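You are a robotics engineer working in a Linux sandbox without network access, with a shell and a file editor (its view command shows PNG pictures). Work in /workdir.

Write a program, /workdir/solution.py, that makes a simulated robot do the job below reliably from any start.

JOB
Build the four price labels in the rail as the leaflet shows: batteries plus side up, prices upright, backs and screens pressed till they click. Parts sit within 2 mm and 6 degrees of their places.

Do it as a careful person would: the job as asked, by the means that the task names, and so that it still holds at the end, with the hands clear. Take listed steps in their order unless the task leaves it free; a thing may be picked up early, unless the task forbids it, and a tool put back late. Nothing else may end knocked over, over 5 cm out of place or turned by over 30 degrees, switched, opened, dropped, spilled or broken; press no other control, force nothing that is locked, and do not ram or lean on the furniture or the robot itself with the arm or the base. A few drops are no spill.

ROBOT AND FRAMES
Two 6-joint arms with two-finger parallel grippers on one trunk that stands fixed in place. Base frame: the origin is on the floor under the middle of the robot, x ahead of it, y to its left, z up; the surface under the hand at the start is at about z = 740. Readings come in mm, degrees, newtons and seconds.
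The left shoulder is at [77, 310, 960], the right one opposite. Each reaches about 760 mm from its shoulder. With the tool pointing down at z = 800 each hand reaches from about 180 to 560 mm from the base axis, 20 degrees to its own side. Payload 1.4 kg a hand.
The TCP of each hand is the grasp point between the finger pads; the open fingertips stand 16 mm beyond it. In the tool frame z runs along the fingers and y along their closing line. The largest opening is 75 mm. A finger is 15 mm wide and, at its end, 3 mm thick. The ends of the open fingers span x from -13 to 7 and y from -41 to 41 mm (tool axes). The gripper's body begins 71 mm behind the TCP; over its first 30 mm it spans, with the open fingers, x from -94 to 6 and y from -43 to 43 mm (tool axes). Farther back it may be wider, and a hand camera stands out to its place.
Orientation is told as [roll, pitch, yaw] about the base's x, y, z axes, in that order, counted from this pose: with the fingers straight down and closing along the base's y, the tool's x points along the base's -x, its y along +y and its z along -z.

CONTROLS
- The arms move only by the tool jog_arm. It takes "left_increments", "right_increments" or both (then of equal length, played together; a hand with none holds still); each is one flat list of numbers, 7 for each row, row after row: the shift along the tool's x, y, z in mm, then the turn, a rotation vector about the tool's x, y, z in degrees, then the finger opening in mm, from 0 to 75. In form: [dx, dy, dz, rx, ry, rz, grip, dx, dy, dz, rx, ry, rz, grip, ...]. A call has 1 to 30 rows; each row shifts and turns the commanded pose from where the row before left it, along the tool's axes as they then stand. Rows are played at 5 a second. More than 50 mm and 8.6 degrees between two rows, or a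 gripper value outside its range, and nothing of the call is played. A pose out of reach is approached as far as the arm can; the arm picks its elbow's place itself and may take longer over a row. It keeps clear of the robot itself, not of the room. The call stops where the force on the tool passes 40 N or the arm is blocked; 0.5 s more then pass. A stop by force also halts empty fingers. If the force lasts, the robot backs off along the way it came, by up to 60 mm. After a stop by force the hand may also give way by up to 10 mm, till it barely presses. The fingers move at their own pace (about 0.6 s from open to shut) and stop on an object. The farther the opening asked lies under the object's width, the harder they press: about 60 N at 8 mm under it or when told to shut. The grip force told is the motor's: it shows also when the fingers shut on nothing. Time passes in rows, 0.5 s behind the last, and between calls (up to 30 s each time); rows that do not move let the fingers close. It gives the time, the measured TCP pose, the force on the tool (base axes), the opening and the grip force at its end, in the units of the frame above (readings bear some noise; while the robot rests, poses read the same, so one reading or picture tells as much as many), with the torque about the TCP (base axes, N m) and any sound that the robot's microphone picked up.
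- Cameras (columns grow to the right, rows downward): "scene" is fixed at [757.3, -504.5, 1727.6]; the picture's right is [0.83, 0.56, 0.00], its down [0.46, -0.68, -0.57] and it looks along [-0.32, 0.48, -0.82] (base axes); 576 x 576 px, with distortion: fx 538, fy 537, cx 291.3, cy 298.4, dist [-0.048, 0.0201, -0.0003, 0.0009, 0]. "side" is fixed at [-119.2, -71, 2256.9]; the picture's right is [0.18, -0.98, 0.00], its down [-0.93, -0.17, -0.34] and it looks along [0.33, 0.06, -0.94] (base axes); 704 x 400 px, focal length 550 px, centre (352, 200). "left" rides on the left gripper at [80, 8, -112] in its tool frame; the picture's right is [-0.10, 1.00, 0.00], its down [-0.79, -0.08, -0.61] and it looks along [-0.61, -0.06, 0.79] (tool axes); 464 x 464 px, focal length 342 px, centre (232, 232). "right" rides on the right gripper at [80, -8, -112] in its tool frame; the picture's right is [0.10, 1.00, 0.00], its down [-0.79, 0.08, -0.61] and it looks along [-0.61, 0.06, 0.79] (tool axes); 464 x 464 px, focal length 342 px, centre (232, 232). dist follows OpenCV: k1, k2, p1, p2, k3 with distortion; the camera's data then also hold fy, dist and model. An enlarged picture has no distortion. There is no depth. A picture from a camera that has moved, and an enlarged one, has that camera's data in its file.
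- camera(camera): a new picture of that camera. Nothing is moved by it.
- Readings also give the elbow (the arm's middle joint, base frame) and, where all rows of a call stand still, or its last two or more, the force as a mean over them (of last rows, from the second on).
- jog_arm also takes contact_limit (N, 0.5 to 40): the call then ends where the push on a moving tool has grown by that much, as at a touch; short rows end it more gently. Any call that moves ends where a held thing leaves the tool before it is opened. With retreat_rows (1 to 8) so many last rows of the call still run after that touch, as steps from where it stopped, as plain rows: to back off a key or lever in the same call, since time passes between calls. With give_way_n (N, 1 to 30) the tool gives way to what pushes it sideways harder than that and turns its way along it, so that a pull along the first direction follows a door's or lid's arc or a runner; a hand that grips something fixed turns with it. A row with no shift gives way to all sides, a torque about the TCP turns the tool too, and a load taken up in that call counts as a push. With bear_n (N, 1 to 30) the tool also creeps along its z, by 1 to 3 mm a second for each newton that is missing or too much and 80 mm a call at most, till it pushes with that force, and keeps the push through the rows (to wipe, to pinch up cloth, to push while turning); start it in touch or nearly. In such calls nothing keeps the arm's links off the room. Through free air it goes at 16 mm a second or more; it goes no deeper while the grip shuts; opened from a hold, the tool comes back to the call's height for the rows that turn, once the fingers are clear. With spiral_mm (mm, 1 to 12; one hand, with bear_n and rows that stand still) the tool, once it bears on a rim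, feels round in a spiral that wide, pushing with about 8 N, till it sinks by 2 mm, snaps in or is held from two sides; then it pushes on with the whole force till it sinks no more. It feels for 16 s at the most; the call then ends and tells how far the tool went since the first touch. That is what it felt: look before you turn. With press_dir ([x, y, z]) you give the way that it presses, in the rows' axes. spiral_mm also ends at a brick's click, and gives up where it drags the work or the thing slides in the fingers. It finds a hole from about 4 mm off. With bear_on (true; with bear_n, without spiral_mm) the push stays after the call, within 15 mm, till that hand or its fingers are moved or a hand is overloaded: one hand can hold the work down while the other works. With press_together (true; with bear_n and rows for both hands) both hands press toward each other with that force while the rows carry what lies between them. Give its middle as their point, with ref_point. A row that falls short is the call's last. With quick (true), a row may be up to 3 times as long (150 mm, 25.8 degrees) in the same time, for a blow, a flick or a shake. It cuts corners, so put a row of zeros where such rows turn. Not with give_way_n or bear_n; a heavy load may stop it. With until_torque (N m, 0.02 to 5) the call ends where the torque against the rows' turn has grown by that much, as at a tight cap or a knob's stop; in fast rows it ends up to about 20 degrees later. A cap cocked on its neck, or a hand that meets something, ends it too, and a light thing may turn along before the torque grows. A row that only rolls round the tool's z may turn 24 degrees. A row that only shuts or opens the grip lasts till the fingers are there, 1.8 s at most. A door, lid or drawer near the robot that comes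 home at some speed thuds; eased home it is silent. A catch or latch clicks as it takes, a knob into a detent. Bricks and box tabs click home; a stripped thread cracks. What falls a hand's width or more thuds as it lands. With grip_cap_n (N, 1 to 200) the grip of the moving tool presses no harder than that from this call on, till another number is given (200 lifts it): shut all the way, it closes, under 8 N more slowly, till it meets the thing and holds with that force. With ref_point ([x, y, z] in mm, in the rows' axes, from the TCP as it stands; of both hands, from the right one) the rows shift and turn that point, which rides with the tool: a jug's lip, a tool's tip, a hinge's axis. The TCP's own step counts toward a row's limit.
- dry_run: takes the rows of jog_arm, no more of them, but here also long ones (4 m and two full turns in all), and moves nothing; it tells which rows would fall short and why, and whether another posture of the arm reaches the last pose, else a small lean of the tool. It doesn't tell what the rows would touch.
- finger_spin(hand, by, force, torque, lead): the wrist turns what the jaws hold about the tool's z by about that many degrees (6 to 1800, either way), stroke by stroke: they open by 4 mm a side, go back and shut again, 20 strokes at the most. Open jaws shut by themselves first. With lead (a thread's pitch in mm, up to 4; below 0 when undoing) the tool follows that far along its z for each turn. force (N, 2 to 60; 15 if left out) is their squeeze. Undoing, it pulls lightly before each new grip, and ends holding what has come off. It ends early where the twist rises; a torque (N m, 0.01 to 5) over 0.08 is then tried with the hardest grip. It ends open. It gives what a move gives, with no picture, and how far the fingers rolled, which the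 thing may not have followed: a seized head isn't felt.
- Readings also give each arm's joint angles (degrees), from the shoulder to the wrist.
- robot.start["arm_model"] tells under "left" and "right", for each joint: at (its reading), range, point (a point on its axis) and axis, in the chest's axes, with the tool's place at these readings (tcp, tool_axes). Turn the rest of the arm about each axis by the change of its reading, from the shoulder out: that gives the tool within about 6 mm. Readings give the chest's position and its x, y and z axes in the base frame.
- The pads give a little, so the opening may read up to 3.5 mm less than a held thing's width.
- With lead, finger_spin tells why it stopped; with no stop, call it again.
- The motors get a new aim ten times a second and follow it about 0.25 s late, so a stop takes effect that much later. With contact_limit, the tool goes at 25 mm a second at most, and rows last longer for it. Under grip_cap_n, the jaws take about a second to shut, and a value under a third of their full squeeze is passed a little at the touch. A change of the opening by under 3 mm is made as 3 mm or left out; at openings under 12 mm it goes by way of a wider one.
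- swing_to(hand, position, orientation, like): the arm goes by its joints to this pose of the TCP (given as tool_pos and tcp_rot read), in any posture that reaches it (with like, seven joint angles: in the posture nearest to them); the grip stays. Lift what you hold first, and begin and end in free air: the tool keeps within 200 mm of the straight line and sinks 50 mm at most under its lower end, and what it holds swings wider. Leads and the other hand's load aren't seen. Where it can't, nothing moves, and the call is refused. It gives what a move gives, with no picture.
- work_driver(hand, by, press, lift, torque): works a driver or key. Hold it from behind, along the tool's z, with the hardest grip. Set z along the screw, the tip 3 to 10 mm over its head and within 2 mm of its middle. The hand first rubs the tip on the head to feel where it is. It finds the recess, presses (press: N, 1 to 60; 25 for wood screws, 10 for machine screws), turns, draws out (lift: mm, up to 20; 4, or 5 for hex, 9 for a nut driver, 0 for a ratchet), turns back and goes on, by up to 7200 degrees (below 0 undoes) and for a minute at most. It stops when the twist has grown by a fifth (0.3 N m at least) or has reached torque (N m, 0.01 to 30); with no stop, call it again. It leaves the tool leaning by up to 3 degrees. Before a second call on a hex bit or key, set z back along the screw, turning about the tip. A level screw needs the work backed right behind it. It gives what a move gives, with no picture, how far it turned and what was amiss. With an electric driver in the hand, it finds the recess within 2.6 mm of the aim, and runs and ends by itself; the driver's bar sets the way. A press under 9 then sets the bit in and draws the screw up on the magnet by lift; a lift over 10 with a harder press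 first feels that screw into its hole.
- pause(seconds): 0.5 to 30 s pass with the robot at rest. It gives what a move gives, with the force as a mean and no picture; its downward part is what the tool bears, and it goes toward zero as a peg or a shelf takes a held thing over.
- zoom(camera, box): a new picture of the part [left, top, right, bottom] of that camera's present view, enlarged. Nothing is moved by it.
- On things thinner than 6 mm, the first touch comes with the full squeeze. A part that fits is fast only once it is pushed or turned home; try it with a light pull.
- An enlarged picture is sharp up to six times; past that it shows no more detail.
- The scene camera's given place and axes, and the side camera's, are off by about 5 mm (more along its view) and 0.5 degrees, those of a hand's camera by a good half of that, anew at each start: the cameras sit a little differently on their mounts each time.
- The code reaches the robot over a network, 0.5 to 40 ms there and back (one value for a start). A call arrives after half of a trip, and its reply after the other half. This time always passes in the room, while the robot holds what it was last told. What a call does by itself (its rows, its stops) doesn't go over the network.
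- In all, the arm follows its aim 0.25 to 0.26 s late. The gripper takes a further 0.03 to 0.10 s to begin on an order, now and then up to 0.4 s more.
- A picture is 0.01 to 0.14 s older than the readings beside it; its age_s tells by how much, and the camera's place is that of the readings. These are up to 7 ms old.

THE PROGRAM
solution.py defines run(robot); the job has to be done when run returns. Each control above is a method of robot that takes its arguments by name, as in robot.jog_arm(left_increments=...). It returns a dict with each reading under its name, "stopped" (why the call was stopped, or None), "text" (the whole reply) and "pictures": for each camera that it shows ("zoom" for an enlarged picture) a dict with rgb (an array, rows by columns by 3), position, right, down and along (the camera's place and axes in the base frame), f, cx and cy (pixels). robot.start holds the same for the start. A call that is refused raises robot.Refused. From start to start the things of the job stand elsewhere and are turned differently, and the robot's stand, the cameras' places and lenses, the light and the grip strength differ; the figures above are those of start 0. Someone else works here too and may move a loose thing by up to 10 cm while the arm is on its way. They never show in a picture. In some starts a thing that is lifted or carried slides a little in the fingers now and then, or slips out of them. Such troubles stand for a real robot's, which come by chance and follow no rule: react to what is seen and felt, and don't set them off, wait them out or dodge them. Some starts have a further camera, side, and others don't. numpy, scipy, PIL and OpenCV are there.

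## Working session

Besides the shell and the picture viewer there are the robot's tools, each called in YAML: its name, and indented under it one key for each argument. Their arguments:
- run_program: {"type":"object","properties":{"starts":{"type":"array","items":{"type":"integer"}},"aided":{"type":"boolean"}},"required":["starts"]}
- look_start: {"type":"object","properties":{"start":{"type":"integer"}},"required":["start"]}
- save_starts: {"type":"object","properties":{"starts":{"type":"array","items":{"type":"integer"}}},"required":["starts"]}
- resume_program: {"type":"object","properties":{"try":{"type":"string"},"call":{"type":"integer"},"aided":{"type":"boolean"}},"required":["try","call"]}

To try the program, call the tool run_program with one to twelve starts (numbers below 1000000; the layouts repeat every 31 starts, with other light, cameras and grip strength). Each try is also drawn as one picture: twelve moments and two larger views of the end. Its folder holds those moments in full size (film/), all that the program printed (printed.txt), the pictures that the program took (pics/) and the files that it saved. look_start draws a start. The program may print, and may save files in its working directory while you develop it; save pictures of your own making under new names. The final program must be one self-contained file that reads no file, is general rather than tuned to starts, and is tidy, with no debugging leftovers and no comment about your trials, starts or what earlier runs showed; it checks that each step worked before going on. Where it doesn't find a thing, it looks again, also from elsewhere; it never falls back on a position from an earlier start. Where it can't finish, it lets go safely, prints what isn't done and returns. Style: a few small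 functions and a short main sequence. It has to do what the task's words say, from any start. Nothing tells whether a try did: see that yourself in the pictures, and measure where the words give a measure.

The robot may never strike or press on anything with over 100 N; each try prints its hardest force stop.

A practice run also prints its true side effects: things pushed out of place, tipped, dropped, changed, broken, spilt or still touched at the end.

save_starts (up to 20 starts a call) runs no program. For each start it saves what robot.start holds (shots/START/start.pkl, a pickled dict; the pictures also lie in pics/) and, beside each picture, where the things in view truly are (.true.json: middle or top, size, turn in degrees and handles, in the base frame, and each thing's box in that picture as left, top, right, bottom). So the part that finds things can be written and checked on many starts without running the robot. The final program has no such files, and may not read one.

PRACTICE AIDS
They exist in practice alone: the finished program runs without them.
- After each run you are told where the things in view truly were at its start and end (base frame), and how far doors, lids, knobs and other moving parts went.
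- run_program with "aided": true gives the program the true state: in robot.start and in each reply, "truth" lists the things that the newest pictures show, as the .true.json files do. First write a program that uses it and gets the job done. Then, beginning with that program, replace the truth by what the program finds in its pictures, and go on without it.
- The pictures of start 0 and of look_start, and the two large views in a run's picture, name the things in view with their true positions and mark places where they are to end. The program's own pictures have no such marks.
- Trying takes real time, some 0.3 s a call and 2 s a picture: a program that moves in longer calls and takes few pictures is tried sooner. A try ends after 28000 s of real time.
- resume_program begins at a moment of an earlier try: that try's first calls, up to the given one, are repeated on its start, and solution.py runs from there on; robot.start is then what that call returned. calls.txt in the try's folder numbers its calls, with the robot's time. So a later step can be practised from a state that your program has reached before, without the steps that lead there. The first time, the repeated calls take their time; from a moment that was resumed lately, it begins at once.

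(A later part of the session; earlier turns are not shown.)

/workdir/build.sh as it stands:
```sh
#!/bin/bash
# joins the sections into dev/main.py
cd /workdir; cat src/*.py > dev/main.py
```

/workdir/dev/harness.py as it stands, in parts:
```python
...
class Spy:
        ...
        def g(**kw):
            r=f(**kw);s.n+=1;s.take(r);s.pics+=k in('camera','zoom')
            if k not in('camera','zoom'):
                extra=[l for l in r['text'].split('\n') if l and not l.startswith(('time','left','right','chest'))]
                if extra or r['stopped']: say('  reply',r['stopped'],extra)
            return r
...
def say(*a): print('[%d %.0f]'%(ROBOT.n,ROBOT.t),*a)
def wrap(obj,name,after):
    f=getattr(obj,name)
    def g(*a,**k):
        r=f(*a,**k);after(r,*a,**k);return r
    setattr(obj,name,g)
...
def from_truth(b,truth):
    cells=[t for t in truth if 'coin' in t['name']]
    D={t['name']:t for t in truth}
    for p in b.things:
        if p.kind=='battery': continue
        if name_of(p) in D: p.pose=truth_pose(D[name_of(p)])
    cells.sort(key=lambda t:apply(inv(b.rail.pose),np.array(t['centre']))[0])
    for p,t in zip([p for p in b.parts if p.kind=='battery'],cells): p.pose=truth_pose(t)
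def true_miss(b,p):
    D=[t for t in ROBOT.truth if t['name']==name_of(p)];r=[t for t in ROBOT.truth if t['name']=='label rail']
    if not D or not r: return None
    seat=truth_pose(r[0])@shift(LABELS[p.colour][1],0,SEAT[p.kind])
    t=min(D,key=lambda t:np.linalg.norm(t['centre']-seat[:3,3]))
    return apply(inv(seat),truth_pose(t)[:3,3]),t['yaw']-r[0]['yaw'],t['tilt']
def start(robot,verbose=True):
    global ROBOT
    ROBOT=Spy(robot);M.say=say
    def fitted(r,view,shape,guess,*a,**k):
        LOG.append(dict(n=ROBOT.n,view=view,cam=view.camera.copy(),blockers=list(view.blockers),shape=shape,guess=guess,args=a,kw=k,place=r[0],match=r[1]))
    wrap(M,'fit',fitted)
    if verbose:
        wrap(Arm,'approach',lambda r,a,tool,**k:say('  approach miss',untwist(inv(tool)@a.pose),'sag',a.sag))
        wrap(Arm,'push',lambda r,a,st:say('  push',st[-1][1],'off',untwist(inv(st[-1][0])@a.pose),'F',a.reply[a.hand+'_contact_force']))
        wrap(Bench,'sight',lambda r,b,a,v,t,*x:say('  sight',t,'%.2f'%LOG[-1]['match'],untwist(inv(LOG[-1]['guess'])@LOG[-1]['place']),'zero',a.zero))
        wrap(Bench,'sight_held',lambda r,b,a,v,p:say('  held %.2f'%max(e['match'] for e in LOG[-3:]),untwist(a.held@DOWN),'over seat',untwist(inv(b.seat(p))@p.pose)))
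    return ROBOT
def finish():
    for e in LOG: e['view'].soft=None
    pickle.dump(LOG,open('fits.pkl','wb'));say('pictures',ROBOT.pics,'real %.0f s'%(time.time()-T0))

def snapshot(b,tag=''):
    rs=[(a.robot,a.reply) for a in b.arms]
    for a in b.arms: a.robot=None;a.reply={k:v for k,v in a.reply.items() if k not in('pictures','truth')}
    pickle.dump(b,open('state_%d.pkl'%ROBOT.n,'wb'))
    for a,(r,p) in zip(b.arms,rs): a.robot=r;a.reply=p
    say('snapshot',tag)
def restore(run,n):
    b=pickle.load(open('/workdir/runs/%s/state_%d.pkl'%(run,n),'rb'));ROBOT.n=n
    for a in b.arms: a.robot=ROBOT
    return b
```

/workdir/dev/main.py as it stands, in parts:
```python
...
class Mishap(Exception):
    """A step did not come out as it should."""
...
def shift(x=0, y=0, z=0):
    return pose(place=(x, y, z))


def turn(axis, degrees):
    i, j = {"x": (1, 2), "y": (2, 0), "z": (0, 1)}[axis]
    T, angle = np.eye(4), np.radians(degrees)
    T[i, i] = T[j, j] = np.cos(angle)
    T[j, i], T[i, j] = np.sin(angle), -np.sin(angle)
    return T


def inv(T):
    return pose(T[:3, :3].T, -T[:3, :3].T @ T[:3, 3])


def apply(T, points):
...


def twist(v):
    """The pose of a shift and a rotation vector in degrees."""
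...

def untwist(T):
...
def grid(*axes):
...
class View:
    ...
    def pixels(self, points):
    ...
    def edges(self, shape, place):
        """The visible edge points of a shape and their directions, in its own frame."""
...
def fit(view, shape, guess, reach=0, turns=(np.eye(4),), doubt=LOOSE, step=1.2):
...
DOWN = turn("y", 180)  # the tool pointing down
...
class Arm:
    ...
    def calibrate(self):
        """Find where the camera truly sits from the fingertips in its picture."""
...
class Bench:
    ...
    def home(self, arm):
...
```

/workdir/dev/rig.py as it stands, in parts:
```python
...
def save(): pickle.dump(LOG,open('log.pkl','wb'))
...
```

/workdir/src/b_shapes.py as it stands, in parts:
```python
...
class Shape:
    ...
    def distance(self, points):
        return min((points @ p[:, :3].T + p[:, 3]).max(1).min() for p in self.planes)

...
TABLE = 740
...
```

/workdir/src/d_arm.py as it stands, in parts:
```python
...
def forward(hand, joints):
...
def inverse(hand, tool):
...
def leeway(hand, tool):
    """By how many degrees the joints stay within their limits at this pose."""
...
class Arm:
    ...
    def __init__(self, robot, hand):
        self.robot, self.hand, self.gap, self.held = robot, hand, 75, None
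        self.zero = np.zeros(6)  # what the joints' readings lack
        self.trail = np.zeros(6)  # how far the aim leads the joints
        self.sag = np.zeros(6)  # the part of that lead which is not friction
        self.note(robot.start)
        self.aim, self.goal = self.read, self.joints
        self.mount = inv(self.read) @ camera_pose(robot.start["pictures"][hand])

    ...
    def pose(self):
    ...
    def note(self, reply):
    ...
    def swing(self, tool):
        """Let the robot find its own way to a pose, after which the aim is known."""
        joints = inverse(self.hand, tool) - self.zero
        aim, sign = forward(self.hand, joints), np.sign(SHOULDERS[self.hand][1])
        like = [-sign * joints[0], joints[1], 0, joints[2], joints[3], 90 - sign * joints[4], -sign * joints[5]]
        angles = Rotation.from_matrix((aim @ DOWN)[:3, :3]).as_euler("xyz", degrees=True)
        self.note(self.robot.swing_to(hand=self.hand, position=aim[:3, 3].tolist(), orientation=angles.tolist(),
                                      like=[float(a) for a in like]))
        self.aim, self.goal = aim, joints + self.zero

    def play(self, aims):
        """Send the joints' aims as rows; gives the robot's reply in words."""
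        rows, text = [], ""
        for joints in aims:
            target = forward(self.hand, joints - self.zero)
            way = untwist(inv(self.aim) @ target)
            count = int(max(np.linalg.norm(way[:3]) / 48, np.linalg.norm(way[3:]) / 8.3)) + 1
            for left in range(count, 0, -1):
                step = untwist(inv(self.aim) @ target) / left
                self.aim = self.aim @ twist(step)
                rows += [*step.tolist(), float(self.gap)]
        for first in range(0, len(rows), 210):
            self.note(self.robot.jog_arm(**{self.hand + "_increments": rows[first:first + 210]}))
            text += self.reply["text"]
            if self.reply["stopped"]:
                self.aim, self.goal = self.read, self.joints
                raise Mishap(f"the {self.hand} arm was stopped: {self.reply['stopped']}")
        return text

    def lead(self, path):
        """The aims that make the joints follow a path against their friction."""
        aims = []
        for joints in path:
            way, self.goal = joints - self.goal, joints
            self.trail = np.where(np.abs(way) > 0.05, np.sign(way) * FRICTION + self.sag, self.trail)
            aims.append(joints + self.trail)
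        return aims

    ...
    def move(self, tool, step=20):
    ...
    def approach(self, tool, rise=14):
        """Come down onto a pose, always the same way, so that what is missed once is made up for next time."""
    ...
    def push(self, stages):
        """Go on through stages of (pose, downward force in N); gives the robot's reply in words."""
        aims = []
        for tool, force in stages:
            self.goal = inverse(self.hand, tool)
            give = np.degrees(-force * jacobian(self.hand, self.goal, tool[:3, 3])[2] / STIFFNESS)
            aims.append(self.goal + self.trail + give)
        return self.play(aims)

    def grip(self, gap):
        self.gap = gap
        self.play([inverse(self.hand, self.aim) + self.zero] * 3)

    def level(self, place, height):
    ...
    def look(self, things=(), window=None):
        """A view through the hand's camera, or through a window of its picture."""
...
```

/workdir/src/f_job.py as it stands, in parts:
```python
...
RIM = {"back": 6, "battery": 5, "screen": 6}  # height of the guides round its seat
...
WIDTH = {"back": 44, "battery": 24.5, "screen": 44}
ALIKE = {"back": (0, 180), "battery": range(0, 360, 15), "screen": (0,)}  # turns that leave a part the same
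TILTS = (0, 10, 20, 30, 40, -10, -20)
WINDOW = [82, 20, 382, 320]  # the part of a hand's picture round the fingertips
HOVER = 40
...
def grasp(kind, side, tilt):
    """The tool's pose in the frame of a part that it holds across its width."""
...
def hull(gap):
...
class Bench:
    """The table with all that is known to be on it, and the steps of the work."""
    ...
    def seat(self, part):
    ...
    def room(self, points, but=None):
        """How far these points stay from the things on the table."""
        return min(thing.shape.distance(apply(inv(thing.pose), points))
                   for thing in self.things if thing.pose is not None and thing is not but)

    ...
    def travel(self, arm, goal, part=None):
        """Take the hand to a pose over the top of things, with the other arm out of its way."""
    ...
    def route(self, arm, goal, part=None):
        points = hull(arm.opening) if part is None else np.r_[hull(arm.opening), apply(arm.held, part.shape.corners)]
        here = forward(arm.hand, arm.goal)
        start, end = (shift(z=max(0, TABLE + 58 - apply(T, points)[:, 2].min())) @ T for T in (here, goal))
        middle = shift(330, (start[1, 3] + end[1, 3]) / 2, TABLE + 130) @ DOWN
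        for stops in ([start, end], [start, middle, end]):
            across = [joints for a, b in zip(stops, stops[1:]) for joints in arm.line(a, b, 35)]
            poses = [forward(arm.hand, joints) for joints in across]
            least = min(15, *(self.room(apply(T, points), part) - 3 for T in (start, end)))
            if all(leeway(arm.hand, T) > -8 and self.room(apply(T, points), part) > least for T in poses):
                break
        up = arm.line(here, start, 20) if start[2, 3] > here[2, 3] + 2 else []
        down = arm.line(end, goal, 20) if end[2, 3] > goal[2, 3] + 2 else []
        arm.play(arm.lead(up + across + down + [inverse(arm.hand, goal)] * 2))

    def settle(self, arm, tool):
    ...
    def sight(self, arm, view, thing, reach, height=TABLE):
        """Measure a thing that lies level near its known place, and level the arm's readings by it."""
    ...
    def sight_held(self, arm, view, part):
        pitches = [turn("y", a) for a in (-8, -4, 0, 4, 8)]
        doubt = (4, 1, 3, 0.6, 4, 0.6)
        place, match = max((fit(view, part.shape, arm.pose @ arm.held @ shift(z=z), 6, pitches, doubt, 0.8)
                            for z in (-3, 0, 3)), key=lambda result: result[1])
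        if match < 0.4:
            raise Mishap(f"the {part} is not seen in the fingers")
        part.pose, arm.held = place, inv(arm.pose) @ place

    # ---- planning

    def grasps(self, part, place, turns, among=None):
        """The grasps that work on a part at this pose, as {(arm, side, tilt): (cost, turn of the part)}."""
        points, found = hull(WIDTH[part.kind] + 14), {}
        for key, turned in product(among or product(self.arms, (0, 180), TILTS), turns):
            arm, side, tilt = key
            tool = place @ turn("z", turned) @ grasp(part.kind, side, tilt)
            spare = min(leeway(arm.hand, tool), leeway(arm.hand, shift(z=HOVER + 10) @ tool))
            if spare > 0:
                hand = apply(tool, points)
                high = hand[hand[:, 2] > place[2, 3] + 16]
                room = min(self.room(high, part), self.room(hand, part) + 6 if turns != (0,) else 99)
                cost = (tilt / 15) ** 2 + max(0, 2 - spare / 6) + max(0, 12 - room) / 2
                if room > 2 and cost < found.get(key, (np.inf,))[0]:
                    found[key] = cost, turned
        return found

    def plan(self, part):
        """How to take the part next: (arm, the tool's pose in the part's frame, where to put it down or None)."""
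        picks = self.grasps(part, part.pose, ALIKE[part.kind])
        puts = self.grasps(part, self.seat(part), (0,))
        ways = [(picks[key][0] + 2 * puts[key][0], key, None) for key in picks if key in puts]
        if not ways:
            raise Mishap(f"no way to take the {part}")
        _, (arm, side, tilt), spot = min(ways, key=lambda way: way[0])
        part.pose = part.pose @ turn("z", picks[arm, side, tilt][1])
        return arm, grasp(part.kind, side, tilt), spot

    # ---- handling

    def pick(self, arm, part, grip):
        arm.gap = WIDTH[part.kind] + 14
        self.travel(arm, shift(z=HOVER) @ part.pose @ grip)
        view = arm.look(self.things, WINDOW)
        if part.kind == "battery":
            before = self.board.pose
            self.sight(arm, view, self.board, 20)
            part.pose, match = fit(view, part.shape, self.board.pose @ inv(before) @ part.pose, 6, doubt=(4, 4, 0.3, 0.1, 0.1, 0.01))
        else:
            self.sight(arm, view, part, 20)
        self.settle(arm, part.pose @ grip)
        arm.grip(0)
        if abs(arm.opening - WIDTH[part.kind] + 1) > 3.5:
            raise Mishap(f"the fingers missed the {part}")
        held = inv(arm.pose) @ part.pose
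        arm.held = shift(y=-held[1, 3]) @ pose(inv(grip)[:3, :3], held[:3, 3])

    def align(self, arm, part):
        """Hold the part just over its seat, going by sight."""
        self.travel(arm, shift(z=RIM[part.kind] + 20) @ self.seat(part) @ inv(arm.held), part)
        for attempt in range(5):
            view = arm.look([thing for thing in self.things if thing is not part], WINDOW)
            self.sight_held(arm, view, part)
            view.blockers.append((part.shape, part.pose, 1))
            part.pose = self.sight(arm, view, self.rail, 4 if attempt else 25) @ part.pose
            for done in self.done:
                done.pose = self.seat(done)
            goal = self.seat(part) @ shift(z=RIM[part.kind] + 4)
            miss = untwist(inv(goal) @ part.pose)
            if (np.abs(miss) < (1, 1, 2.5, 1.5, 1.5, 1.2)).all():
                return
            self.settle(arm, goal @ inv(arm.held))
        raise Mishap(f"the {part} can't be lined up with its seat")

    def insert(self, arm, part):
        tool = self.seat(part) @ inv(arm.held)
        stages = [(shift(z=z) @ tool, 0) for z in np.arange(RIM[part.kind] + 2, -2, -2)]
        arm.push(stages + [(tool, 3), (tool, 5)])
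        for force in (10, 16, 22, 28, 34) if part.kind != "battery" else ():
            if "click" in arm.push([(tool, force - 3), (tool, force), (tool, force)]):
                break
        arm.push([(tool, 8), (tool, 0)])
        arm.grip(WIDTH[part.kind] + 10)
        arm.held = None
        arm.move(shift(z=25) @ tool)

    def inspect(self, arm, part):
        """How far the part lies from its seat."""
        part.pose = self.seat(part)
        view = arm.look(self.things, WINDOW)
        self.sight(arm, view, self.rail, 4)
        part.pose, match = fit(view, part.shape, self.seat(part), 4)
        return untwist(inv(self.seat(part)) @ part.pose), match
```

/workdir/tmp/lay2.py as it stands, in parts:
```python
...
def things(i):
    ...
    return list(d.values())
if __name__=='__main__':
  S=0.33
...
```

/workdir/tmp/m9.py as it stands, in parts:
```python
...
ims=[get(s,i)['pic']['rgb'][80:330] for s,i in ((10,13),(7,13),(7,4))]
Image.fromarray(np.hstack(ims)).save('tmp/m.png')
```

```bash
cd /workdir && python - <<'E'
s=open('src/b_shapes.py').read()
s=s.replace("""        return min((points @ p[:, :3].T + p[:, 3]).max(1).min() for p in self.planes)""","""        return np.min([(points @ p[:, :3].T + p[:, 3]).max(1) for p in self.planes], 0)""")
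open('src/b_shapes.py','w').write(s)
s=open('src/d_arm.py').read()
old=s[s.index("    def play(self, aims):"):s.index("    def lead(self, path):")]
new='''    def jog(self, rows, **options):
        self.note(self.robot.jog_arm(**{self.hand + "_increments": rows}, **options))
        self.snapped |= "heard: snap" in self.reply["text"]
        if self.reply["stopped"] or options:
            self.aim, self.goal, self.adrift = self.read, self.joints, True

    def play(self, aims):
        """Send the joints' aims as rows."""
        rows = []
        for joints in aims:
            target = forward(self.hand, joints - self.zero)
            way = untwist(inv(self.aim) @ target)
            count = int(max(np.linalg.norm(way[:3]) / 48, np.linalg.norm(way[3:]) / 8.3)) + 1
            for left in range(count, 0, -1):
                step = untwist(inv(self.aim) @ target) / left
                self.aim = self.aim @ twist(step)
                rows += [*step.tolist(), float(self.gap)]
        for first in range(0, len(rows), 210):
            self.jog(rows[first:first + 210])
            if self.reply["stopped"]:
                raise Mishap(f"the {self.hand} arm {self.reply['stopped']}")

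'''
s=s.replace(old,new)
s=s.replace("self.aim, self.goal = aim, joints + self.zero","self.aim, self.goal, self.adrift = aim, joints + self.zero, False")
s=s.replace("""        self.note(robot.start)
        self.aim, self.goal = self.read, self.joints
""","""        self.note(robot.start)
        self.aim, self.goal, self.adrift, self.snapped = self.read, self.joints, True, False
""")
s=s.replace('''downward force in N); gives the robot's reply in words."""''','''downward force in N)."""''')
s=s.replace('''        return self.play(aims)
''','''        self.play(aims)

    def feel(self, force):
        """Press straight down, feeling round in a spiral for as long as the held part stands on a rim."""
        self.jog([0, 0, 0, 0, 0, 0, self.gap], bear_n=force, spiral_mm=4, press_dir=(-self.pose[2, :3]).tolist())
''')
open('src/d_arm.py','w').write(s)

s=open('src/f_job.py').read()
s=s.replace('''        return min(thing.shape.distance(apply(inv(thing.pose), points))
                   for thing in self.things if thing.pose is not None and thing is not but)''','''        return np.min([thing.shape.distance(apply(inv(thing.pose), points))
                       for thing in self.things if thing.pose is not None and thing is not but], 0)''')
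s=s.replace("self.room(apply(T, points), part) - 3","self.room(apply(T, points), part).min() - 3").replace("self.room(apply(T, points), part) > least","self.room(apply(T, points), part).min() > least")
old=s[s.index("    # ---- planning"):]
new='''    # ---- planning

    def grasps(self, part, place, turns=(0,), among=None):
        """The grasps that work on a part at this pose, as {(arm, side, tilt): (cost, turn of the part)}."""
        points, found = hull(WIDTH[part.kind] + 14), {}
        for key, turned in product(among or product(self.arms, (0, 180), TILTS), turns):
            arm, side, tilt = key
            tool = place @ turn("z", turned) @ grasp(part.kind, side, tilt)
            spare = min(leeway(arm.hand, tool), leeway(arm.hand, shift(z=HOVER + 10) @ tool))
            if spare > 0:
                hand = apply(tool, points)
                room = (self.room(hand, part) + np.clip(place[2, 3] + 16 - hand[:, 2], 0, 8)).min()
                cost = (tilt / 15) ** 2 + max(0, 2 - spare / 6) + max(0, 8 - room) / 2
                if room > 2 and cost < found.get(key, (np.inf,))[0]:
                    found[key] = cost, turned
        return found

    def free_spots(self, part):
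        """Poses on the table with room all round for the part, those in easy reach first."""
        places = grid(range(250, 500, 20), range(-360, 361, 20), [TABLE + 3])
        spare = self.room(places, part) - np.abs(part.shape.corners[:, 0]).max() - 22
        cost = np.hypot(places[:, 0] - 330, 0.7 * places[:, 1]) - 3 * spare.clip(0, 20)
        chosen = []
        for k in np.argsort(cost):
            if spare[k] > 0 and all(np.linalg.norm(places[k] - other) > 45 for other in chosen):
                chosen.append(places[k])
        return [shift(x, y, TABLE) for x, y, _ in chosen[:14]]

    def plan(self, part):
        """How to take the part next: (arm, the tool's pose in the part's frame, where to put it down or None)."""
        alike = ALIKE[part.kind]
        picks, puts = self.grasps(part, part.pose, alike), self.grasps(part, self.seat(part))
        ways = [(picks[key][0] + 2 * puts[key][0], key, None) for key in picks if key in puts]
        if picks and min((way[0] for way in ways), default=np.inf) > 12:
            firsts, seconds = (sorted(keys, key=keys.get)[:5] for keys in (picks, puts))
            for spot, yaw in product(self.free_spots(part), range(0, 360, 30)):
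                spot = spot @ turn("z", yaw)
                downs = self.grasps(part, spot, among=firsts)
                ups = downs and self.grasps(part, spot, alike[::3] if len(alike) > 2 else alike, seconds)
                rest = min((ups[key][0] + 2 * puts[key][0] for key in ups), default=50)
                ways += [(12 + picks[key][0] + downs[key][0] + rest, key, spot) for key in downs]
        if not ways:
            raise Mishap(f"there is no way to take the {part}")
        cost, (arm, side, tilt), spot = min(ways, key=lambda way: way[0])
        part.pose = part.pose @ turn("z", picks[arm, side, tilt][1])
        return arm, grasp(part.kind, side, tilt), spot

    # ---- handling

    def pick(self, arm, part, grip):
        arm.gap = WIDTH[part.kind] + 14
        self.travel(arm, shift(z=HOVER) @ part.pose @ grip)
        view = arm.look(self.things, WINDOW)
        if part.kind == "battery":
            before = self.board.pose
            self.sight(arm, view, self.board, 20)
            part.pose, match = fit(view, part.shape, self.board.pose @ inv(before) @ part.pose, 6, doubt=(4, 4, 0.3, 0.1, 0.1, 0.01))
        else:
            self.sight(arm, view, part, 20)
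        self.settle(arm, part.pose @ grip)
        arm.grip(0)
        if abs(arm.opening - WIDTH[part.kind] + 1) > 3.5:
            raise Mishap(f"the fingers missed the {part}")
        held = inv(arm.pose) @ part.pose
        arm.held = shift(y=-held[1, 3]) @ pose(inv(grip)[:3, :3], held[:3, 3])

    def align(self, arm, part):
        """Hold the part just over its seat, going by sight."""
        self.travel(arm, shift(z=RIM[part.kind] + 20) @ self.seat(part) @ inv(arm.held), part)
        for attempt in range(5):
            view = arm.look([thing for thing in self.things if thing is not part], WINDOW)
            self.sight_held(arm, view, part)
            view.blockers.append((part.shape, part.pose, 1))
            part.pose = self.sight(arm, view, self.rail, 4 if attempt else 25) @ part.pose
            for done in self.done:
                done.pose = self.seat(done)
            goal = self.seat(part) @ shift(z=RIM[part.kind] + 4)
            miss = untwist(inv(goal) @ part.pose)
            if (np.abs(miss) < (1.2, 1.2, 2.5, 1.5, 1.5, 1)).all():
                return
            self.settle(arm, goal @ inv(arm.held))
        raise Mishap(f"the {part} can't be lined up with its seat")

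    def lower(self, arm, place, height):
        """Lower the held part from this height until it bears lightly on what is under it."""
        tool = place @ inv(arm.held)
        arm.push([(shift(z=z) @ tool, 0) for z in np.arange(height, -1, -2)] + [(tool, 2), (tool, 3)])
        return tool

    def let_go(self, arm, part):
        arm.grip(WIDTH[part.kind] + 14)
        arm.held = None
        arm.move(shift(z=30) @ arm.pose)
        if arm.adrift:
            arm.swing(shift(z=10) @ arm.pose)

    def put_down(self, arm, part, spot):
        self.travel(arm, shift(z=14) @ spot @ inv(arm.held), part)
        self.lower(arm, spot @ shift(z=-2), 12)
        part.pose = spot
        self.let_go(arm, part)

    def insert(self, arm, part):
        self.lower(arm, self.seat(part), RIM[part.kind] + 2)
        arm.snapped = False
        if part.kind != "battery":
            arm.feel(26)
        self.let_go(arm, part)

    def inspect(self, arm, part):
        """How far the part lies from its seat."""
        part.pose = self.seat(part)
        view = arm.look(self.things, WINDOW)
        self.sight(arm, view, self.rail, 10)
        part.pose, match = fit(view, part.shape, self.seat(part), 4)
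        return untwist(inv(self.seat(part)) @ part.pose), match
'''
s=s.replace(old,new)
open('src/f_job.py','w').write(s)
s=open('dev/harness.py').read()
s=s.replace("""        wrap(Bench,'sight',""","""        wrap(Arm,'feel',lambda r,a,f:say('  felt',a.snapped,'F',a.reply[a.hand+'_contact_force']))
        wrap(Bench,'sight',""")
open('dev/harness.py','w').write(s)
E
./build.sh
cat > tmp/plan1.py <<'E'
import sys,time;sys.path.insert(0,'/workdir/dev');sys.path.insert(0,'tmp')
from harness import *
from lay2 import things
class R:
    def __init__(s,i): s.start=pickle.load(open(f'shots/{i}/start.pkl','rb'))
for i in map(int,sys.argv[1:]) if sys.argv[1:] else range(31):
    b=Bench(R(i));from_truth(b,things(i));out=[];t=time.time()
    for p in b.parts:
        s=p.colour[0]+p.kind[:3]+':'
        if p.pose is None: out.append(s+'?');continue
        for k in range(4):
            try: a,g,spot=b.plan(p)
            except Mishap as e: s+='X%d'%min(np.hypot(p.pose[0,3]-60,p.pose[1,3]-q*300) for q in (1,-1));break
            s+='%s%d'%(a.hand[0].upper(),round(np.degrees(np.arccos(-g[2,2]))))
            if spot is None: break
            p.pose=spot;s+='>'
        p.pose=b.seat(p);out.append(s)
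    print(i,' '.join(out),'%.0fs'%(time.time()-t),'' if b.leaflet.pose is None else 'L',flush=True)
E
python tmp/plan1.py
```

```text
0 gbac:L20 wbac:L30 rbac:L0 ybac:L0 gbat:R0 wbat:L0 rbat:L0 ybat:L0 gscr:R20>R0 wscr:R10 rscr:R10>L0 yscr:R0>L0 11s L
1 gbac:L0 wbac:L10 rbac:L20 ybac:L0>R0 gbat:L0 wbat:L20 rbat:R10 ybat:R0 gscr:L10 wscr:R0>R0 rscr:R0 yscr:R30>R0 10s L
2 gbac:L0 wbac:L0 rbac:L0 ybac:L10 gbat:L0 wbat:L0 rbat:L20 ybat:R0 gscr:R0>L0 wscr:L0 rscr:R0>L0 yscr:R0 8s L
3 gbac:L20 wbac:L10 rbac:L20>R0 ybac:L0>R0 gbat:L30 wbat:L30 rbat:R30 ybat:R30 gscr:L0 wscr:R10>R10 rscr:R0 yscr:R0 22s 
4 gbac:L20 wbac:L0 rbac:L0 ybac:L10 gbat:R10 wbat:R20 rbat:L20 ybat:L0 gscr:R30 wscr:R0 rscr:R0>L0 yscr:R10 6s 
5 gbac:L10 wbac:L30 rbac:R0 ybac:L0>R0 gbat:L30 wbat:R30 rbat:R20 ybat:R0 gscr:R20 wscr:R0 rscr:R0 yscr:X650 6s 
6 gbac:L10 wbac:L30 rbac:L0 ybac:L10 gbat:R0 wbat:L10 rbat:L0 ybat:L0 gscr:R0 wscr:R0 rscr:X586 yscr:R0>L0 6s L
7 gbac:L0 wbac:L0 rbac:L0 ybac:R0 gbat:L0 wbat:L0 rbat:L20 ybat:R20 gscr:R0>L0 wscr:R40 rscr:R0 yscr:R10 7s L
8 gbac:L0 wbac:X680 rbac:L0 ybac:L20 gbat:L0 wbat:L10 rbat:L20 ybat:R30 gscr:R10>L0 wscr:R0>L0 rscr:L10 yscr:R0>R10 20s L
9 gbac:L0 wbac:L10 rbac:L40 ybac:L0>R0 gbat:L0 wbat:R20 rbat:R10 ybat:R0 gscr:R20>L0 wscr:R0>L0 rscr:R0 yscr:R0 14s 
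10 gbac:X552 wbac:L0 rbac:L10 ybac:L0>R0 gbat:L0 wbat:R0 rbat:R0 ybat:R0 gscr:R0>L0 wscr:R0 rscr:R0 yscr:R0 7s L
11 gbac:L0 wbac:L0 rbac:L10 ybac:L0 gbat:L0 wbat:L0 rbat:L0 ybat:L20 gscr:L0 wscr:R0>L0 rscr:R30 yscr:R0>L0 8s L
12 gbac:L0 wbac:L0 rbac:L0 ybac:R10 gbat:L0 wbat:L0 rbat:L20 ybat:R0 gscr:L0 wscr:R20 rscr:R0 yscr:R0 2s L
13 gbac:L0 wbac:L0 rbac:L0 ybac:L0>R0 gbat:L0 wbat:L0 rbat:L0 ybat:R10 gscr:X583 wscr:R20 rscr:R0 yscr:R0 5s L
14 gbac:L30 wbac:L10 rbac:L30 ybac:R10 gbat:L30 wbat:R20 rbat:R0 ybat:R0 gscr:R10 wscr:R30 rscr:R0 yscr:R10 2s 
15 gbac:L0 wbac:L10 rbac:L0>R0 ybac:R0 gbat:L10 wbat:L30 rbat:R20 ybat:R10 gscr:R0>L0 wscr:R10 rscr:R0 yscr:R30 9s L
16 gbac:L10 wbac:L10 rbac:L0 ybac:X613 gbat:L40 wbat:L30 rbat:L20 ybat:L0 gscr:R0 wscr:R10 rscr:R0>L0 yscr:R40>L0 15s 
17 gbac:L10 wbac:L30 rbac:L30>R0 ybac:L10>R0 gbat:L30 wbat:R30 rbat:R10 ybat:R0 gscr:R20>L10 wscr:R10 rscr:R20 yscr:R0 12s 
18 gbac:L0 wbac:L10 rbac:L0>R0 ybac:R0 gbat:L30 wbat:R20 rbat:R0 ybat:R0 gscr:R10>L0 wscr:R0>L10 rscr:R0 yscr:X658 22s 
19 gbac:L0 wbac:R0 rbac:L30 ybac:L0>R0 gbat:L0 wbat:L20 rbat:R10 ybat:R0 gscr:R30>L0 wscr:R0 rscr:R0 yscr:R0 8s 
20 gbac:L0 wbac:L0 rbac:X597 ybac:L20 gbat:L0 wbat:L10 rbat:R20 ybat:R0 gscr:L0 wscr:R0>L0 rscr:R0>L0 yscr:R0>R0 11s L
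21 gbac:L0 wbac:L0 rbac:L10 ybac:L0>R0 gbat:L0 wbat:L0 rbat:R0 ybat:R0 gscr:R30 wscr:R20 rscr:R0>R0 yscr:R20>R0 13s L
22 gbac:L0 wbac:L0 rbac:L0 ybac:L30 gbat:L0 wbat:L0 rbat:L0 ybat:R10 gscr:R0>L0 wscr:R0>L0 rscr:L0 yscr:X605 8s L
23 gbac:L0 wbac:L0 rbac:L30 ybac:R0 gbat:L0 wbat:L0 rbat:L0 ybat:L20 gscr:R0>L0 wscr:R0>L0 rscr:R0 yscr:R30 11s 
24 gbac:L10>R0 wbac:L40 rbac:L20 ybac:L10 gbat:R0 wbat:R10 rbat:R10 ybat:L30 gscr:R0 wscr:X702 rscr:R0 yscr:R10 9s 
25 gbac:L0 wbac:L10 rbac:L30 ybac:X666 gbat:L30 wbat:L40 rbat:R30 ybat:R20 gscr:R0>L0 wscr:R20 rscr:R20 yscr:R0 14s 
26 gbac:L0 wbac:L10 rbac:L20 ybac:L0>R0 gbat:L30 wbat:L30 rbat:R10 ybat:R0 gscr:R0>L0 wscr:R0 rscr:R10 yscr:R0 8s 
27 gbac:L10 wbac:L0 rbac:L30 ybac:L0 gbat:R0 wbat:R0 rbat:L0 ybat:L0 gscr:R0 wscr:R0 rscr:R30>L0 yscr:R10 4s 
28 gbac:L0 wbac:L0 rbac:L0 ybac:L10 gbat:L0 wbat:L0 rbat:L20 ybat:R10 gscr:R0>L0 wscr:R0>L0 rscr:R10>L0 yscr:R0 10s L
29 gbac:X582 wbac:L10 rbac:R20 ybac:R0 gbat:L0 wbat:L20 rbat:L30 ybat:R30 gscr:R0>L0 wscr:R0>L10 rscr:R0 yscr:R30 10s 
30 gbac:L0 wbac:L10 rbac:L0>R0 ybac:R0 gbat:L10 wbat:R0 rbat:R0 ybat:R0 gscr:R20 wscr:R30>R0 rscr:R0 yscr:R20 7s 
```

```bash
cd /workdir && cat > solution.py <<'E'
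import sys; sys.path.insert(0,'/workdir/dev')
from harness import *
import harness as H
def run(robot):
    robot=start(robot);b=Bench(robot);from_truth(b,robot.start['truth'])
    try:
        for a in b.arms: a.swing(b.home(a));say('calib',a.calibrate())
        for p in b.parts:
            snapshot(b,p)
            for k in range(3):
                a,g,spot=b.plan(p)
                say('==',p,a.hand,untwist(g@DOWN),None if spot is None else untwist(spot))
                b.pick(a,p,g);say('opening',a.opening)
                if spot is None: break
                b.put_down(a,p,spot)
            b.align(a,p);snapshot(b,'aligned');b.insert(a,p);say('inspect',*b.inspect(a,p),'true',true_miss(b,p));b.done.append(p)
    except Exception: traceback.print_exc(file=sys.stdout)
    finally: finish()
E
grep -n "def feel" -A4 dev/main.py
```

```text
450:    def feel(self, force):
451-        """Press straight down, feeling round in a spiral for as long as the held part stands on a rim."""
452-        self.jog([0, 0, 0, 0, 0, 0, self.gap], bear_n=force, spiral_mm=4, press_dir=(-self.pose[2, :3]).tolist())
453-
454-    def grip(self, gap):
```

run_program:
  starts: [2]
  aided: true

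```text
start 2: the program ran to its end; ended at 164 s after 70 calls; force stops 0; side effects: el back yellow is still touched; picture: runs/015_start2/film.png
truly, at the start (base frame, mm): label rail middle [421.0, 92.0, 751.0], turned -90.0 degrees; coin battery middle [501.0, 118.0, 759.0], turned -84.0 degrees; coin battery middle [507.0, 58.0, 759.0], turned -84.0 degrees; coin battery middle [514.0, -2.0, 759.0], turned -84.0 degrees; coin battery middle [521.0, -61.0, 759.0], turned -84.0 degrees; green label back middle [313.0, 577.0, 751.0], turned 114.0 degrees; green label screen middle [500.0, -184.0, 746.0], turned 24.0 degrees; white label back middle [508.0, 277.0, 751.0], turned -76.0 degrees; white label screen middle [307.0, -87.0, 746.0], turned 108.0 degrees; red label back middle [281.0, 224.0, 751.0], turned -127.0 degrees; red label screen middle [364.0, -340.0, 746.0], turned 56.0 degrees; yellow label back middle [440.0, 441.0, 751.0], turned 16.0 degrees; yellow label screen middle [326.0, -223.0, 746.0], turned 130.0 degrees; battery board middle [511.0, 28.0, 748.0], turned -84.0 degrees; leaflet middle [698.0, 90.0, 873.0], turned -81.0 degrees
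truly, at the end (base frame, mm): label rail middle [421.0, 92.0, 751.0], turned -90.0 degrees; coin battery middle [501.0, 118.0, 759.0], turned -84.0 degrees; coin battery middle [507.0, 58.0, 759.0], turned -84.0 degrees; coin battery middle [514.0, -2.0, 759.0], turned -84.0 degrees; coin battery middle [521.0, -61.0, 759.0], turned -84.0 degrees; green label back middle [421.0, 242.0, 767.0], turned -90.0 degrees; green label screen middle [500.0, -184.0, 746.0], turned 24.0 degrees; white label back middle [421.0, 138.0, 768.0], turned -90.0 degrees; white label screen middle [307.0, -87.0, 746.0], turned 108.0 degrees; red label back middle [421.0, 40.0, 767.0], turned -90.0 degrees; red label screen middle [364.0, -340.0, 746.0], turned 56.0 degrees; yellow label back middle [438.0, 437.0, 762.0], turned 19.0 degrees; yellow label screen middle [326.0, -223.0, 746.0], turned 130.0 degrees; end cap middle [393.0, -607.0, 754.0], turned 0.0 degrees; battery board middle [511.0, 28.0, 748.0], turned -84.0 degrees; leaflet middle [698.0, 90.0, 873.0], turned -81.0 degrees
ag [ 0.15 -0.63 -0.3  -0.22 -0.2   0.01]
[49 110]   approach miss [ 0.39  1.06 -0.55 -0.37  0.27 -0.18] sag [ 0.26 -0.47 -0.39  0.11  0.02  0.29]
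[50 111] opening 42.9
[52 116]   held 0.74 [-0.99  0.07 24.38  0.05 -0.3  -0.03] over seat [ 4.13  2.88 31.08  0.5  -1.16 -0.02]
[52 116]   sight rail 0.65 [ 0.02  5.58 -1.97 -0.35 -0.15  0.02] zero [ 0.   -0.13  0.44  0.89 -0.67 -0.04]
[53 120]   approach miss [-1.14  2.67 -5.13 -0.53 -0.62  0.26] sag [ 0.13  0.19 -0.3   0.16 -0.13 -0.1 ]
[54 122]   approach miss [ 0.48  0.73 -0.12 -0.04  0.09 -0.02] sag [ 0.06  0.11 -0.12  0.04 -0.04 -0.14]
[55 122]   held 0.75 [-1.03  0.1  24.37  0.08 -0.45 -0.01] over seat [-0.47  0.77 10.14  0.01 -0.06  0.  ]
[55 122]   sight rail 0.71 [-0.05 -0.38  0.28  0.37  0.29 -0.05] zero [ 0.   -0.17  0.47  1.   -0.23 -0.03]
[56 125]   approach miss [-0.32 -0.51 -0.22 -0.05  0.16 -0.24] sag [ 0.17  0.06 -0.01 -0.08  0.11  0.21]
[57 125]   held 0.78 [-0.65  0.13 23.98  0.15 -0.14  0.03] over seat [-0.12 -0.46 10.61 -0.02  0.47  0.21]
[57 125]   sight rail 0.70 [-0.41 -0.11  0.6   0.    0.97 -0.15] zero [ 0.   -0.2   0.28  0.62  0.51 -0.03]
[57 125] snapshot aligned
[58 128]   reply None ['heard: snap']
[58 128]   push 3 off [ 0.76 -0.11 -1.1   0.03 -0.3  -0.36] F [-1.3, 2.2, 6.9]
[59 144]   reply None ['the left tool went since the first touch: [0.0, -0.3, -0.9]']
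[59 144]   felt False F [6.5, -5.0, 10.7]
[63 148]   sight rail 0.62 [ 0.23 -0.03  0.07 -1.61 -0.65  0.11] zero [ 0.    0.08  0.02 -0.21 -0.97 -0.06]
[63 148] inspect [-2.75 -0.13  2.93  1.45 -0.14  0.25] 0.7797129899883493 true (array([0., 0., 0.]), 0.0, 0)
[63 148] snapshot yellow label's back
[63 148] == yellow label's back left [ -0.11   0.    24.97   0.   -10.     0.  ] None
[66 155]   sight yellow label's back 0.81 [ 1.65  7.93  0.23  1.47 -1.89 -1.57] zero [ 0.   -0.23  0.58  1.52  0.27 -0.3 ]
[67 158]   approach miss [ 1.89 -3.76 -1.8   0.98  0.47  0.12] sag [ 0.3   0.27  0.   -0.6  -0.39  0.2 ]
[68 160]   approach miss [-0.94 -3.33  0.02  0.84 -0.23 -0.07] sag [ 0.33  0.29 -0.   -0.47 -0.5   0.39]
[69 163]   approach miss [-0.    2.96 -5.23  0.    0.16  0.12] sag [ 0.    0.94  0.26 -0.6  -0.5  -0.14]
Traceback (most recent call last):
  File "solution.py", line 13, in run
    b.pick(a,p,g);say('opening',a.opening)
    ~~~~~~^^^^^^^
  File "/workdir/dev/main.py", line 644, in pick
    raise Mishap(f"the fingers missed the {part}")
main.Mishap: the fingers missed the yellow label's back
[70 164] pictures 18 real 156 s
```

```bash
cd /workdir && head -n 62 runs/015_start2/printed.txt | cut -c1-200
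```

```text
[2 1] calib 0.6325442180178676
[4 3] calib 0.7542306442384824
[4 3] snapshot green label's back
[4 3] == green label's back left [ 2.  0. 24.  0. -0.  0.] None
[6 8]   sight green label's back 0.79 [ 8.23  1.25  1.71 -1.19 -1.82 -1.37] zero [0.   0.11 0.58 1.23 0.95 0.01]
[7 11]   approach miss [ 0.96  1.94 -0.08 -0.45  0.04  0.18] sag [ 0.07  0.06 -0.1  -0.37  0.2  -0.11]
[8 13]   approach miss [-0.89 -1.67  0.7   0.35  0.04 -0.01] sag [-0.01 -0.16  0.1  -0.07 -0.02 -0.18]
[9 15]   approach miss [ 1.35 -0.34 -0.41 -0.17 -0.27 -0.11] sag [ 0.32 -0.   -0.02 -0.12  0.3   0.25]
[10 17] opening 42.9
[13 27]   held 0.78 [ 2.52  0.14 24.02 -0.02  0.51  0.25] over seat [-0.59 -2.08 24.86 -0.59 -0.18 -0.16]
[13 27]   sight rail 0.69 [  5.11 -15.06  -2.05  -0.14  -0.91  -1.85] zero [ 0.   -0.47  0.52  1.94  0.06 -0.  ]
[14 30]   approach miss [ 0.6  -0.97  1.69  0.24 -0.31 -0.03] sag [ 0.1  -0.12 -0.23  0.05 -0.06  0.06]
[15 33]   approach miss [ 0.42 -0.45  0.02  0.04 -0.11  0.08] sag [ 0.01 -0.02 -0.39  0.09 -0.17 -0.11]
[16 33]   held 0.77 [ 2.48  0.17 24.03  0.04  0.5   0.29] over seat [-0.33 -0.44  9.95 -0.1  -0.12 -0.11]
[16 33]   sight rail 0.73 [ 1.1   1.06  0.26 -0.04 -0.05  0.09] zero [ 0.   -0.45  0.52  1.92 -0.02 -0.  ]
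[17 36]   approach miss [ 0.59 -0.72  0.24  0.06  0.05 -0.2 ] sag [-0.04  0.01 -0.53  0.13 -0.14  0.04]
[18 36]   held 0.77 [ 2.55  0.16 23.97  0.12  0.53  0.3 ] over seat [-0.67 -0.77  9.83 -0.13  0.08  0.18]
[18 36]   sight rail 0.74 [-0.3  -0.13 -0.08  0.03 -0.01 -0.01] zero [ 0.   -0.47  0.53  1.96 -0.03 -0.  ]
[18 36] snapshot aligned
[19 39]   push 3 off [-0.31 -0.32 -5.48  0.26  0.1  -0.19] F [0.4, 0.7, 9.6]
[20 46]   reply stopped in row 1 (left hand): it sank and bears again, or is held from two sides; the commanded pose is now the measured one ['the left tool went since the first touch: [0.1, 0.3, -5.5
[20 46]   felt True F [6.6, -1.2, 2.9]
[24 49]   sight rail 0.69 [-1.89 -0.34  0.38  0.13  0.4   0.12] zero [ 0.   -0.31  0.57  1.8   0.38 -0.04]
[24 49] inspect [-2.32 -0.26  4.04 -1.36  1.51  0.04] 0.7125663513453528 true (array([0., 0., 0.]), 0.0, 0)
[24 49] snapshot white label's back
[24 49] == white label's back left [ 2.  0. 24.  0. -0.  0.] None
[26 52]   sight white label's back 0.80 [-2.28 -9.07  0.88 -0.75 -0.24 -1.85] zero [ 0.   -0.1   0.39  1.16 -0.11 -0.03]
[27 55]   approach miss [-1.35  1.41 -2.12 -0.39  0.01  0.31] sag [ 0.12  0.23 -0.41  0.16  0.01 -0.11]
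[28 57]   approach miss [ 0.11  0.29 -1.07 -0.09  0.12 -0.29] sag [ 0.13  0.28 -0.26  0.    0.15  0.2 ]
[29 59] opening 42.9
[31 62]   held 0.75 [-0.56  0.07 24.48 -0.02 -0.05  0.06] over seat [ 5.37 -2.92 22.05 -0.59 -0.35 -0.38]
[31 62]   sight rail 0.78 [ 0.55  7.58 -1.48 -2.06 -0.25 -0.01] zero [ 0.    0.   -0.09 -0.1  -1.31 -0.03]
[32 66]   approach miss [ 0.1  -0.03  1.76  0.26 -0.07  0.2 ] sag [ 0.06 -0.03 -0.14 -0.   -0.03 -0.08]
[33 68]   approach miss [-1.43 -0.68  0.36  0.05 -0.08 -0.1 ] sag [ 0.23 -0.1  -0.1   0.01 -0.13  0.19]
[34 71]   approach miss [ 0.77 -0.95  0.05  0.06  0.12 -0.  ] sag [ 0.24  0.03 -0.37  0.04 -0.05  0.19]
[35 71]   held 0.73 [-0.29 -0.08 24.09  0.02  0.14  0.09] over seat [-1.09 -1.13 10.34 -0.1   0.32 -0.04]
[35 71]   sight rail 0.78 [ 0.71 -0.72 -0.33  2.64  0.15 -0.1 ] zero [ 0.   -0.37  0.56  1.81  0.01 -0.02]
[36 74]   approach miss [-0.46  1.58 -1.02 -0.07  0.1  -0.16] sag [ 0.23 -0.17  0.25 -0.36  0.08  0.34]
[37 76]   approach miss [ 0.    0.24  0.41 -0.06 -0.31  0.13] sag [ 0.12 -0.05 -0.01 -0.01 -0.16  0.1 ]
[38 76]   held 0.70 [-0.44 -0.01 24.25  0.11 -0.03  0.15] over seat [ 0.28  0.33  9.44 -0.02 -0.49 -0.18]
[38 76]   sight rail 0.80 [-0.22  0.35 -0.22  0.3   0.1   0.04] zero [ 0.   -0.41  0.63  2.03  0.26 -0.03]
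[38 76] snapshot aligned
[39 79]   push 3 off [ 0.2  -0.5  -1.93  0.11 -0.07 -0.07] F [0.1, 1.6, 7.9]
[40 96]   reply None ['the left tool went since the first touch: [-0.4, -0.3, -0.1]']
[40 96]   felt False F [-0.6, 0.4, 10.9]
[44 99]   sight rail 0.75 [-2.17 -0.58  0.86 -0.54  0.76 -0.  ] zero [ 0.   -0.14  0.39  1.19  0.66 -0.03]
[44 99] inspect [-2.6  -0.27  2.47 -1.86  2.78 -0.5 ] 0.609881473415993 true (array([0., 0., 1.]), 0.0, 0)
[44 99] snapshot red label's back
[44 99] == red label's back left [ 2.  0. 24.  0. -0.  0.] None
[46 103]   sight red label's back 0.81 [ 6.32 -4.12  0.42  0.11 -1.01 -1.74] zero [ 0.    0.05  0.51  0.84 -0.34 -0.04]
[47 106]   approach miss [-0.45 -3.82  2.33  0.63 -0.14  0.01] sag [ 0.05 -0.44 -0.4   0.11 -0.22  0.02]
[48 108]   approach miss [-0.5  -1.18  0.47  0.43 -0.04  0.12] sag [ 0.15 -0.63 -0.3  -0.22 -0.2   0.01]
[49 110]   approach miss [ 0.39  1.06 -0.55 -0.37  0.27 -0.18] sag [ 0.26 -0.47 -0.39  0.11  0.02  0.29]
[50 111] opening 42.9
[52 116]   held 0.74 [-0.99  0.07 24.38  0.05 -0.3  -0.03] over seat [ 4.13  2.88 31.08  0.5  -1.16 -0.02]
[52 116]   sight rail 0.65 [ 0.02  5.58 -1.97 -0.35 -0.15  0.02] zero [ 0.   -0.13  0.44  0.89 -0.67 -0.04]
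[53 120]   approach miss [-1.14  2.67 -5.13 -0.53 -0.62  0.26] sag [ 0.13  0.19 -0.3   0.16 -0.13 -0.1 ]
[54 122]   approach miss [ 0.48  0.73 -0.12 -0.04  0.09 -0.02] sag [ 0.06  0.11 -0.12  0.04 -0.04 -0.14]
[55 122]   held 0.75 [-1.03  0.1  24.37  0.08 -0.45 -0.01] over seat [-0.47  0.77 10.14  0.01 -0.06  0.  ]
[55 122]   sight rail 0.71 [-0.05 -0.38  0.28  0.37  0.29 -0.05] zero [ 0.   -0.17  0.47  1.   -0.23 -0.03]
[56 125]   approach miss [-0.32 -0.51 -0.22 -0.05  0.16 -0.24] sag [ 0.17  0.06 -0.01 -0.08  0.11  0.21]
[57 125]   held 0.78 [-0.65  0.13 23.98  0.15 -0.14  0.03] over seat [-0.12 -0.46 10.61 -0.02  0.47  0.21]
```

```bash
cd /workdir && cat > tmp/ov.py <<'E'
"""overlay fits: ov.py run out cols n1 n2 ..."""
import sys,pickle;sys.path.insert(0,'/workdir/dev')
from main import *
from PIL import Image
def draw(e,scale=1.0):
    v=e['view'];v.camera=e['cam'];v.blockers=e['blockers']
    im=cv2.resize(v.rgb,None,fx=scale,fy=scale,interpolation=cv2.INTER_AREA if scale<1 else cv2.INTER_CUBIC).copy()
    return im
def dots(im,e,scale,col):
    v=e['view'];v.camera=e['cam'];v.blockers=e['blockers']
    p,t=v.edges(e['shape'],e['place'])
    for u in (v.pixels(apply(e['place'],p))+0.5)*scale: im[int(u[1]),int(u[0])]=col
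if __name__=='__main__':
    L=pickle.load(open('runs/%s/fits.pkl'%sys.argv[1],'rb'));cols=int(sys.argv[2]);size=int(sys.argv[3]);ims=[]
    for n in map(int,sys.argv[4:]):
        E=[e for e in L if e['n']==n];sc=size/E[0]['view'].rgb.shape[0];im=draw(E[0],sc);best={}
        for e in E:
            k=len(e['shape'].points)
            if k not in best or e['match']>best[k]['match']: best[k]=e
        for e,c in zip(best.values(),[(255,0,255),(0,255,255),(255,255,0),(255,0,0)]*9): dots(im,e,sc,c)
        cv2.putText(im,'%d '%n+' '.join('%.2f'%e['match'] for e in best.values()),(3,12),0,0.4,(255,255,0));ims.append(im[:size,:size])
    while len(ims)%cols: ims.append(ims[0]*0)
    Image.fromarray(np.vstack([np.hstack(ims[i:i+cols]) for i in range(0,len(ims),cols)])).save('tmp/m.png')
E
python tmp/ov.py 015_start2 3 440 31 35 66; sed -n 60,72p runs/015_start2/calls.txt; ls runs/015_start2/film
```

```text
60 145.7 s jog_arm
61 146.8 s jog_arm
62 147.5 s swing_to
63 147.5 s zoom
64 154.6 s jog_arm
65 155.3 s jog_arm
66 155.3 s zoom
67 158.1 s jog_arm
68 160.4 s jog_arm
69 162.7 s jog_arm
70 164.2 s jog_arm
00_0s.png
01_15s.png
02_30s.png
03_36s.png
04_52s.png
05_66s.png
06_79s.png
07_103s.png
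08_116s.png
09_125s.png
10_155s.png
11_164s.png
```

View /workdir/tmp/m.png

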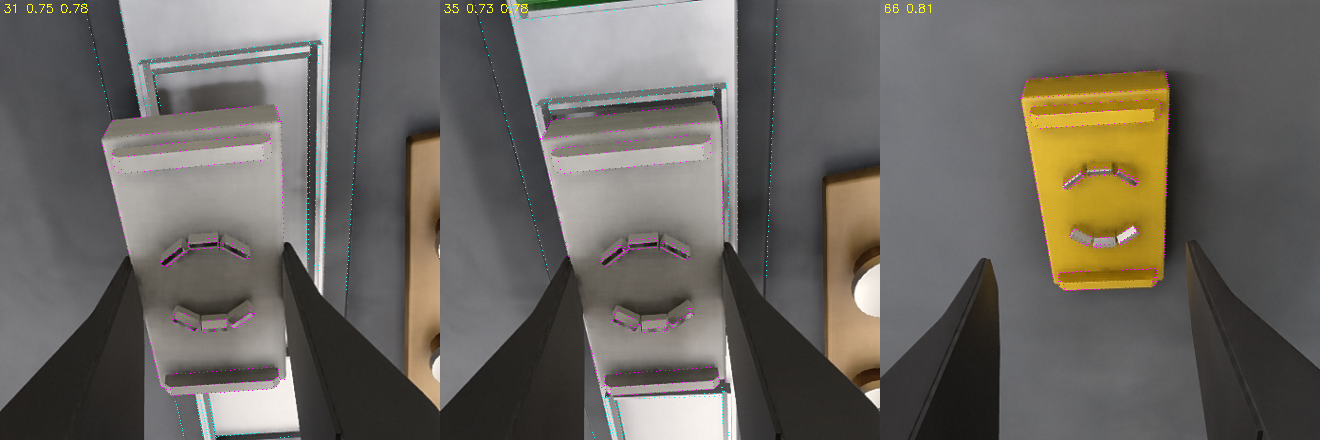

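```bash
cd /workdir && cat > solution.py <<'E'
import sys; sys.path.insert(0,'/workdir/dev')
from harness import *
import harness as H
def run(robot):
    robot=start(robot);b=restore('015_start2',63)
    try:
        p=b.parts[3];arm,grip,spot=b.plan(p)
        arm.gap=58;b.travel(arm,shift(z=HOVER)@p.pose@grip)
        say('joint miss',arm.joints-arm.goal,'aim-joints',inverse(arm.hand,arm.aim)+arm.zero-arm.joints,arm.reply['left_joint angles'])
        b.sight(arm,arm.look(b.things,WINDOW),p,20)
        for k in range(3):
            arm.approach(p.pose@grip)
            say('joint miss',arm.joints-arm.goal,'aim-joints',inverse(arm.hand,arm.aim)+arm.zero-arm.joints,arm.reply['left_contact_force'])
            pl,m=fit(arm.look(b.things,WINDOW),p.shape,p.pose,10);say('seen',m,untwist(inv(p.pose)@pl),[t['centre'] for t in robot.truth if t['name']=='yellow label back'])
    except Exception: traceback.print_exc(file=sys.stdout)
    finally: finish()
E
```

```text
(no output)
```

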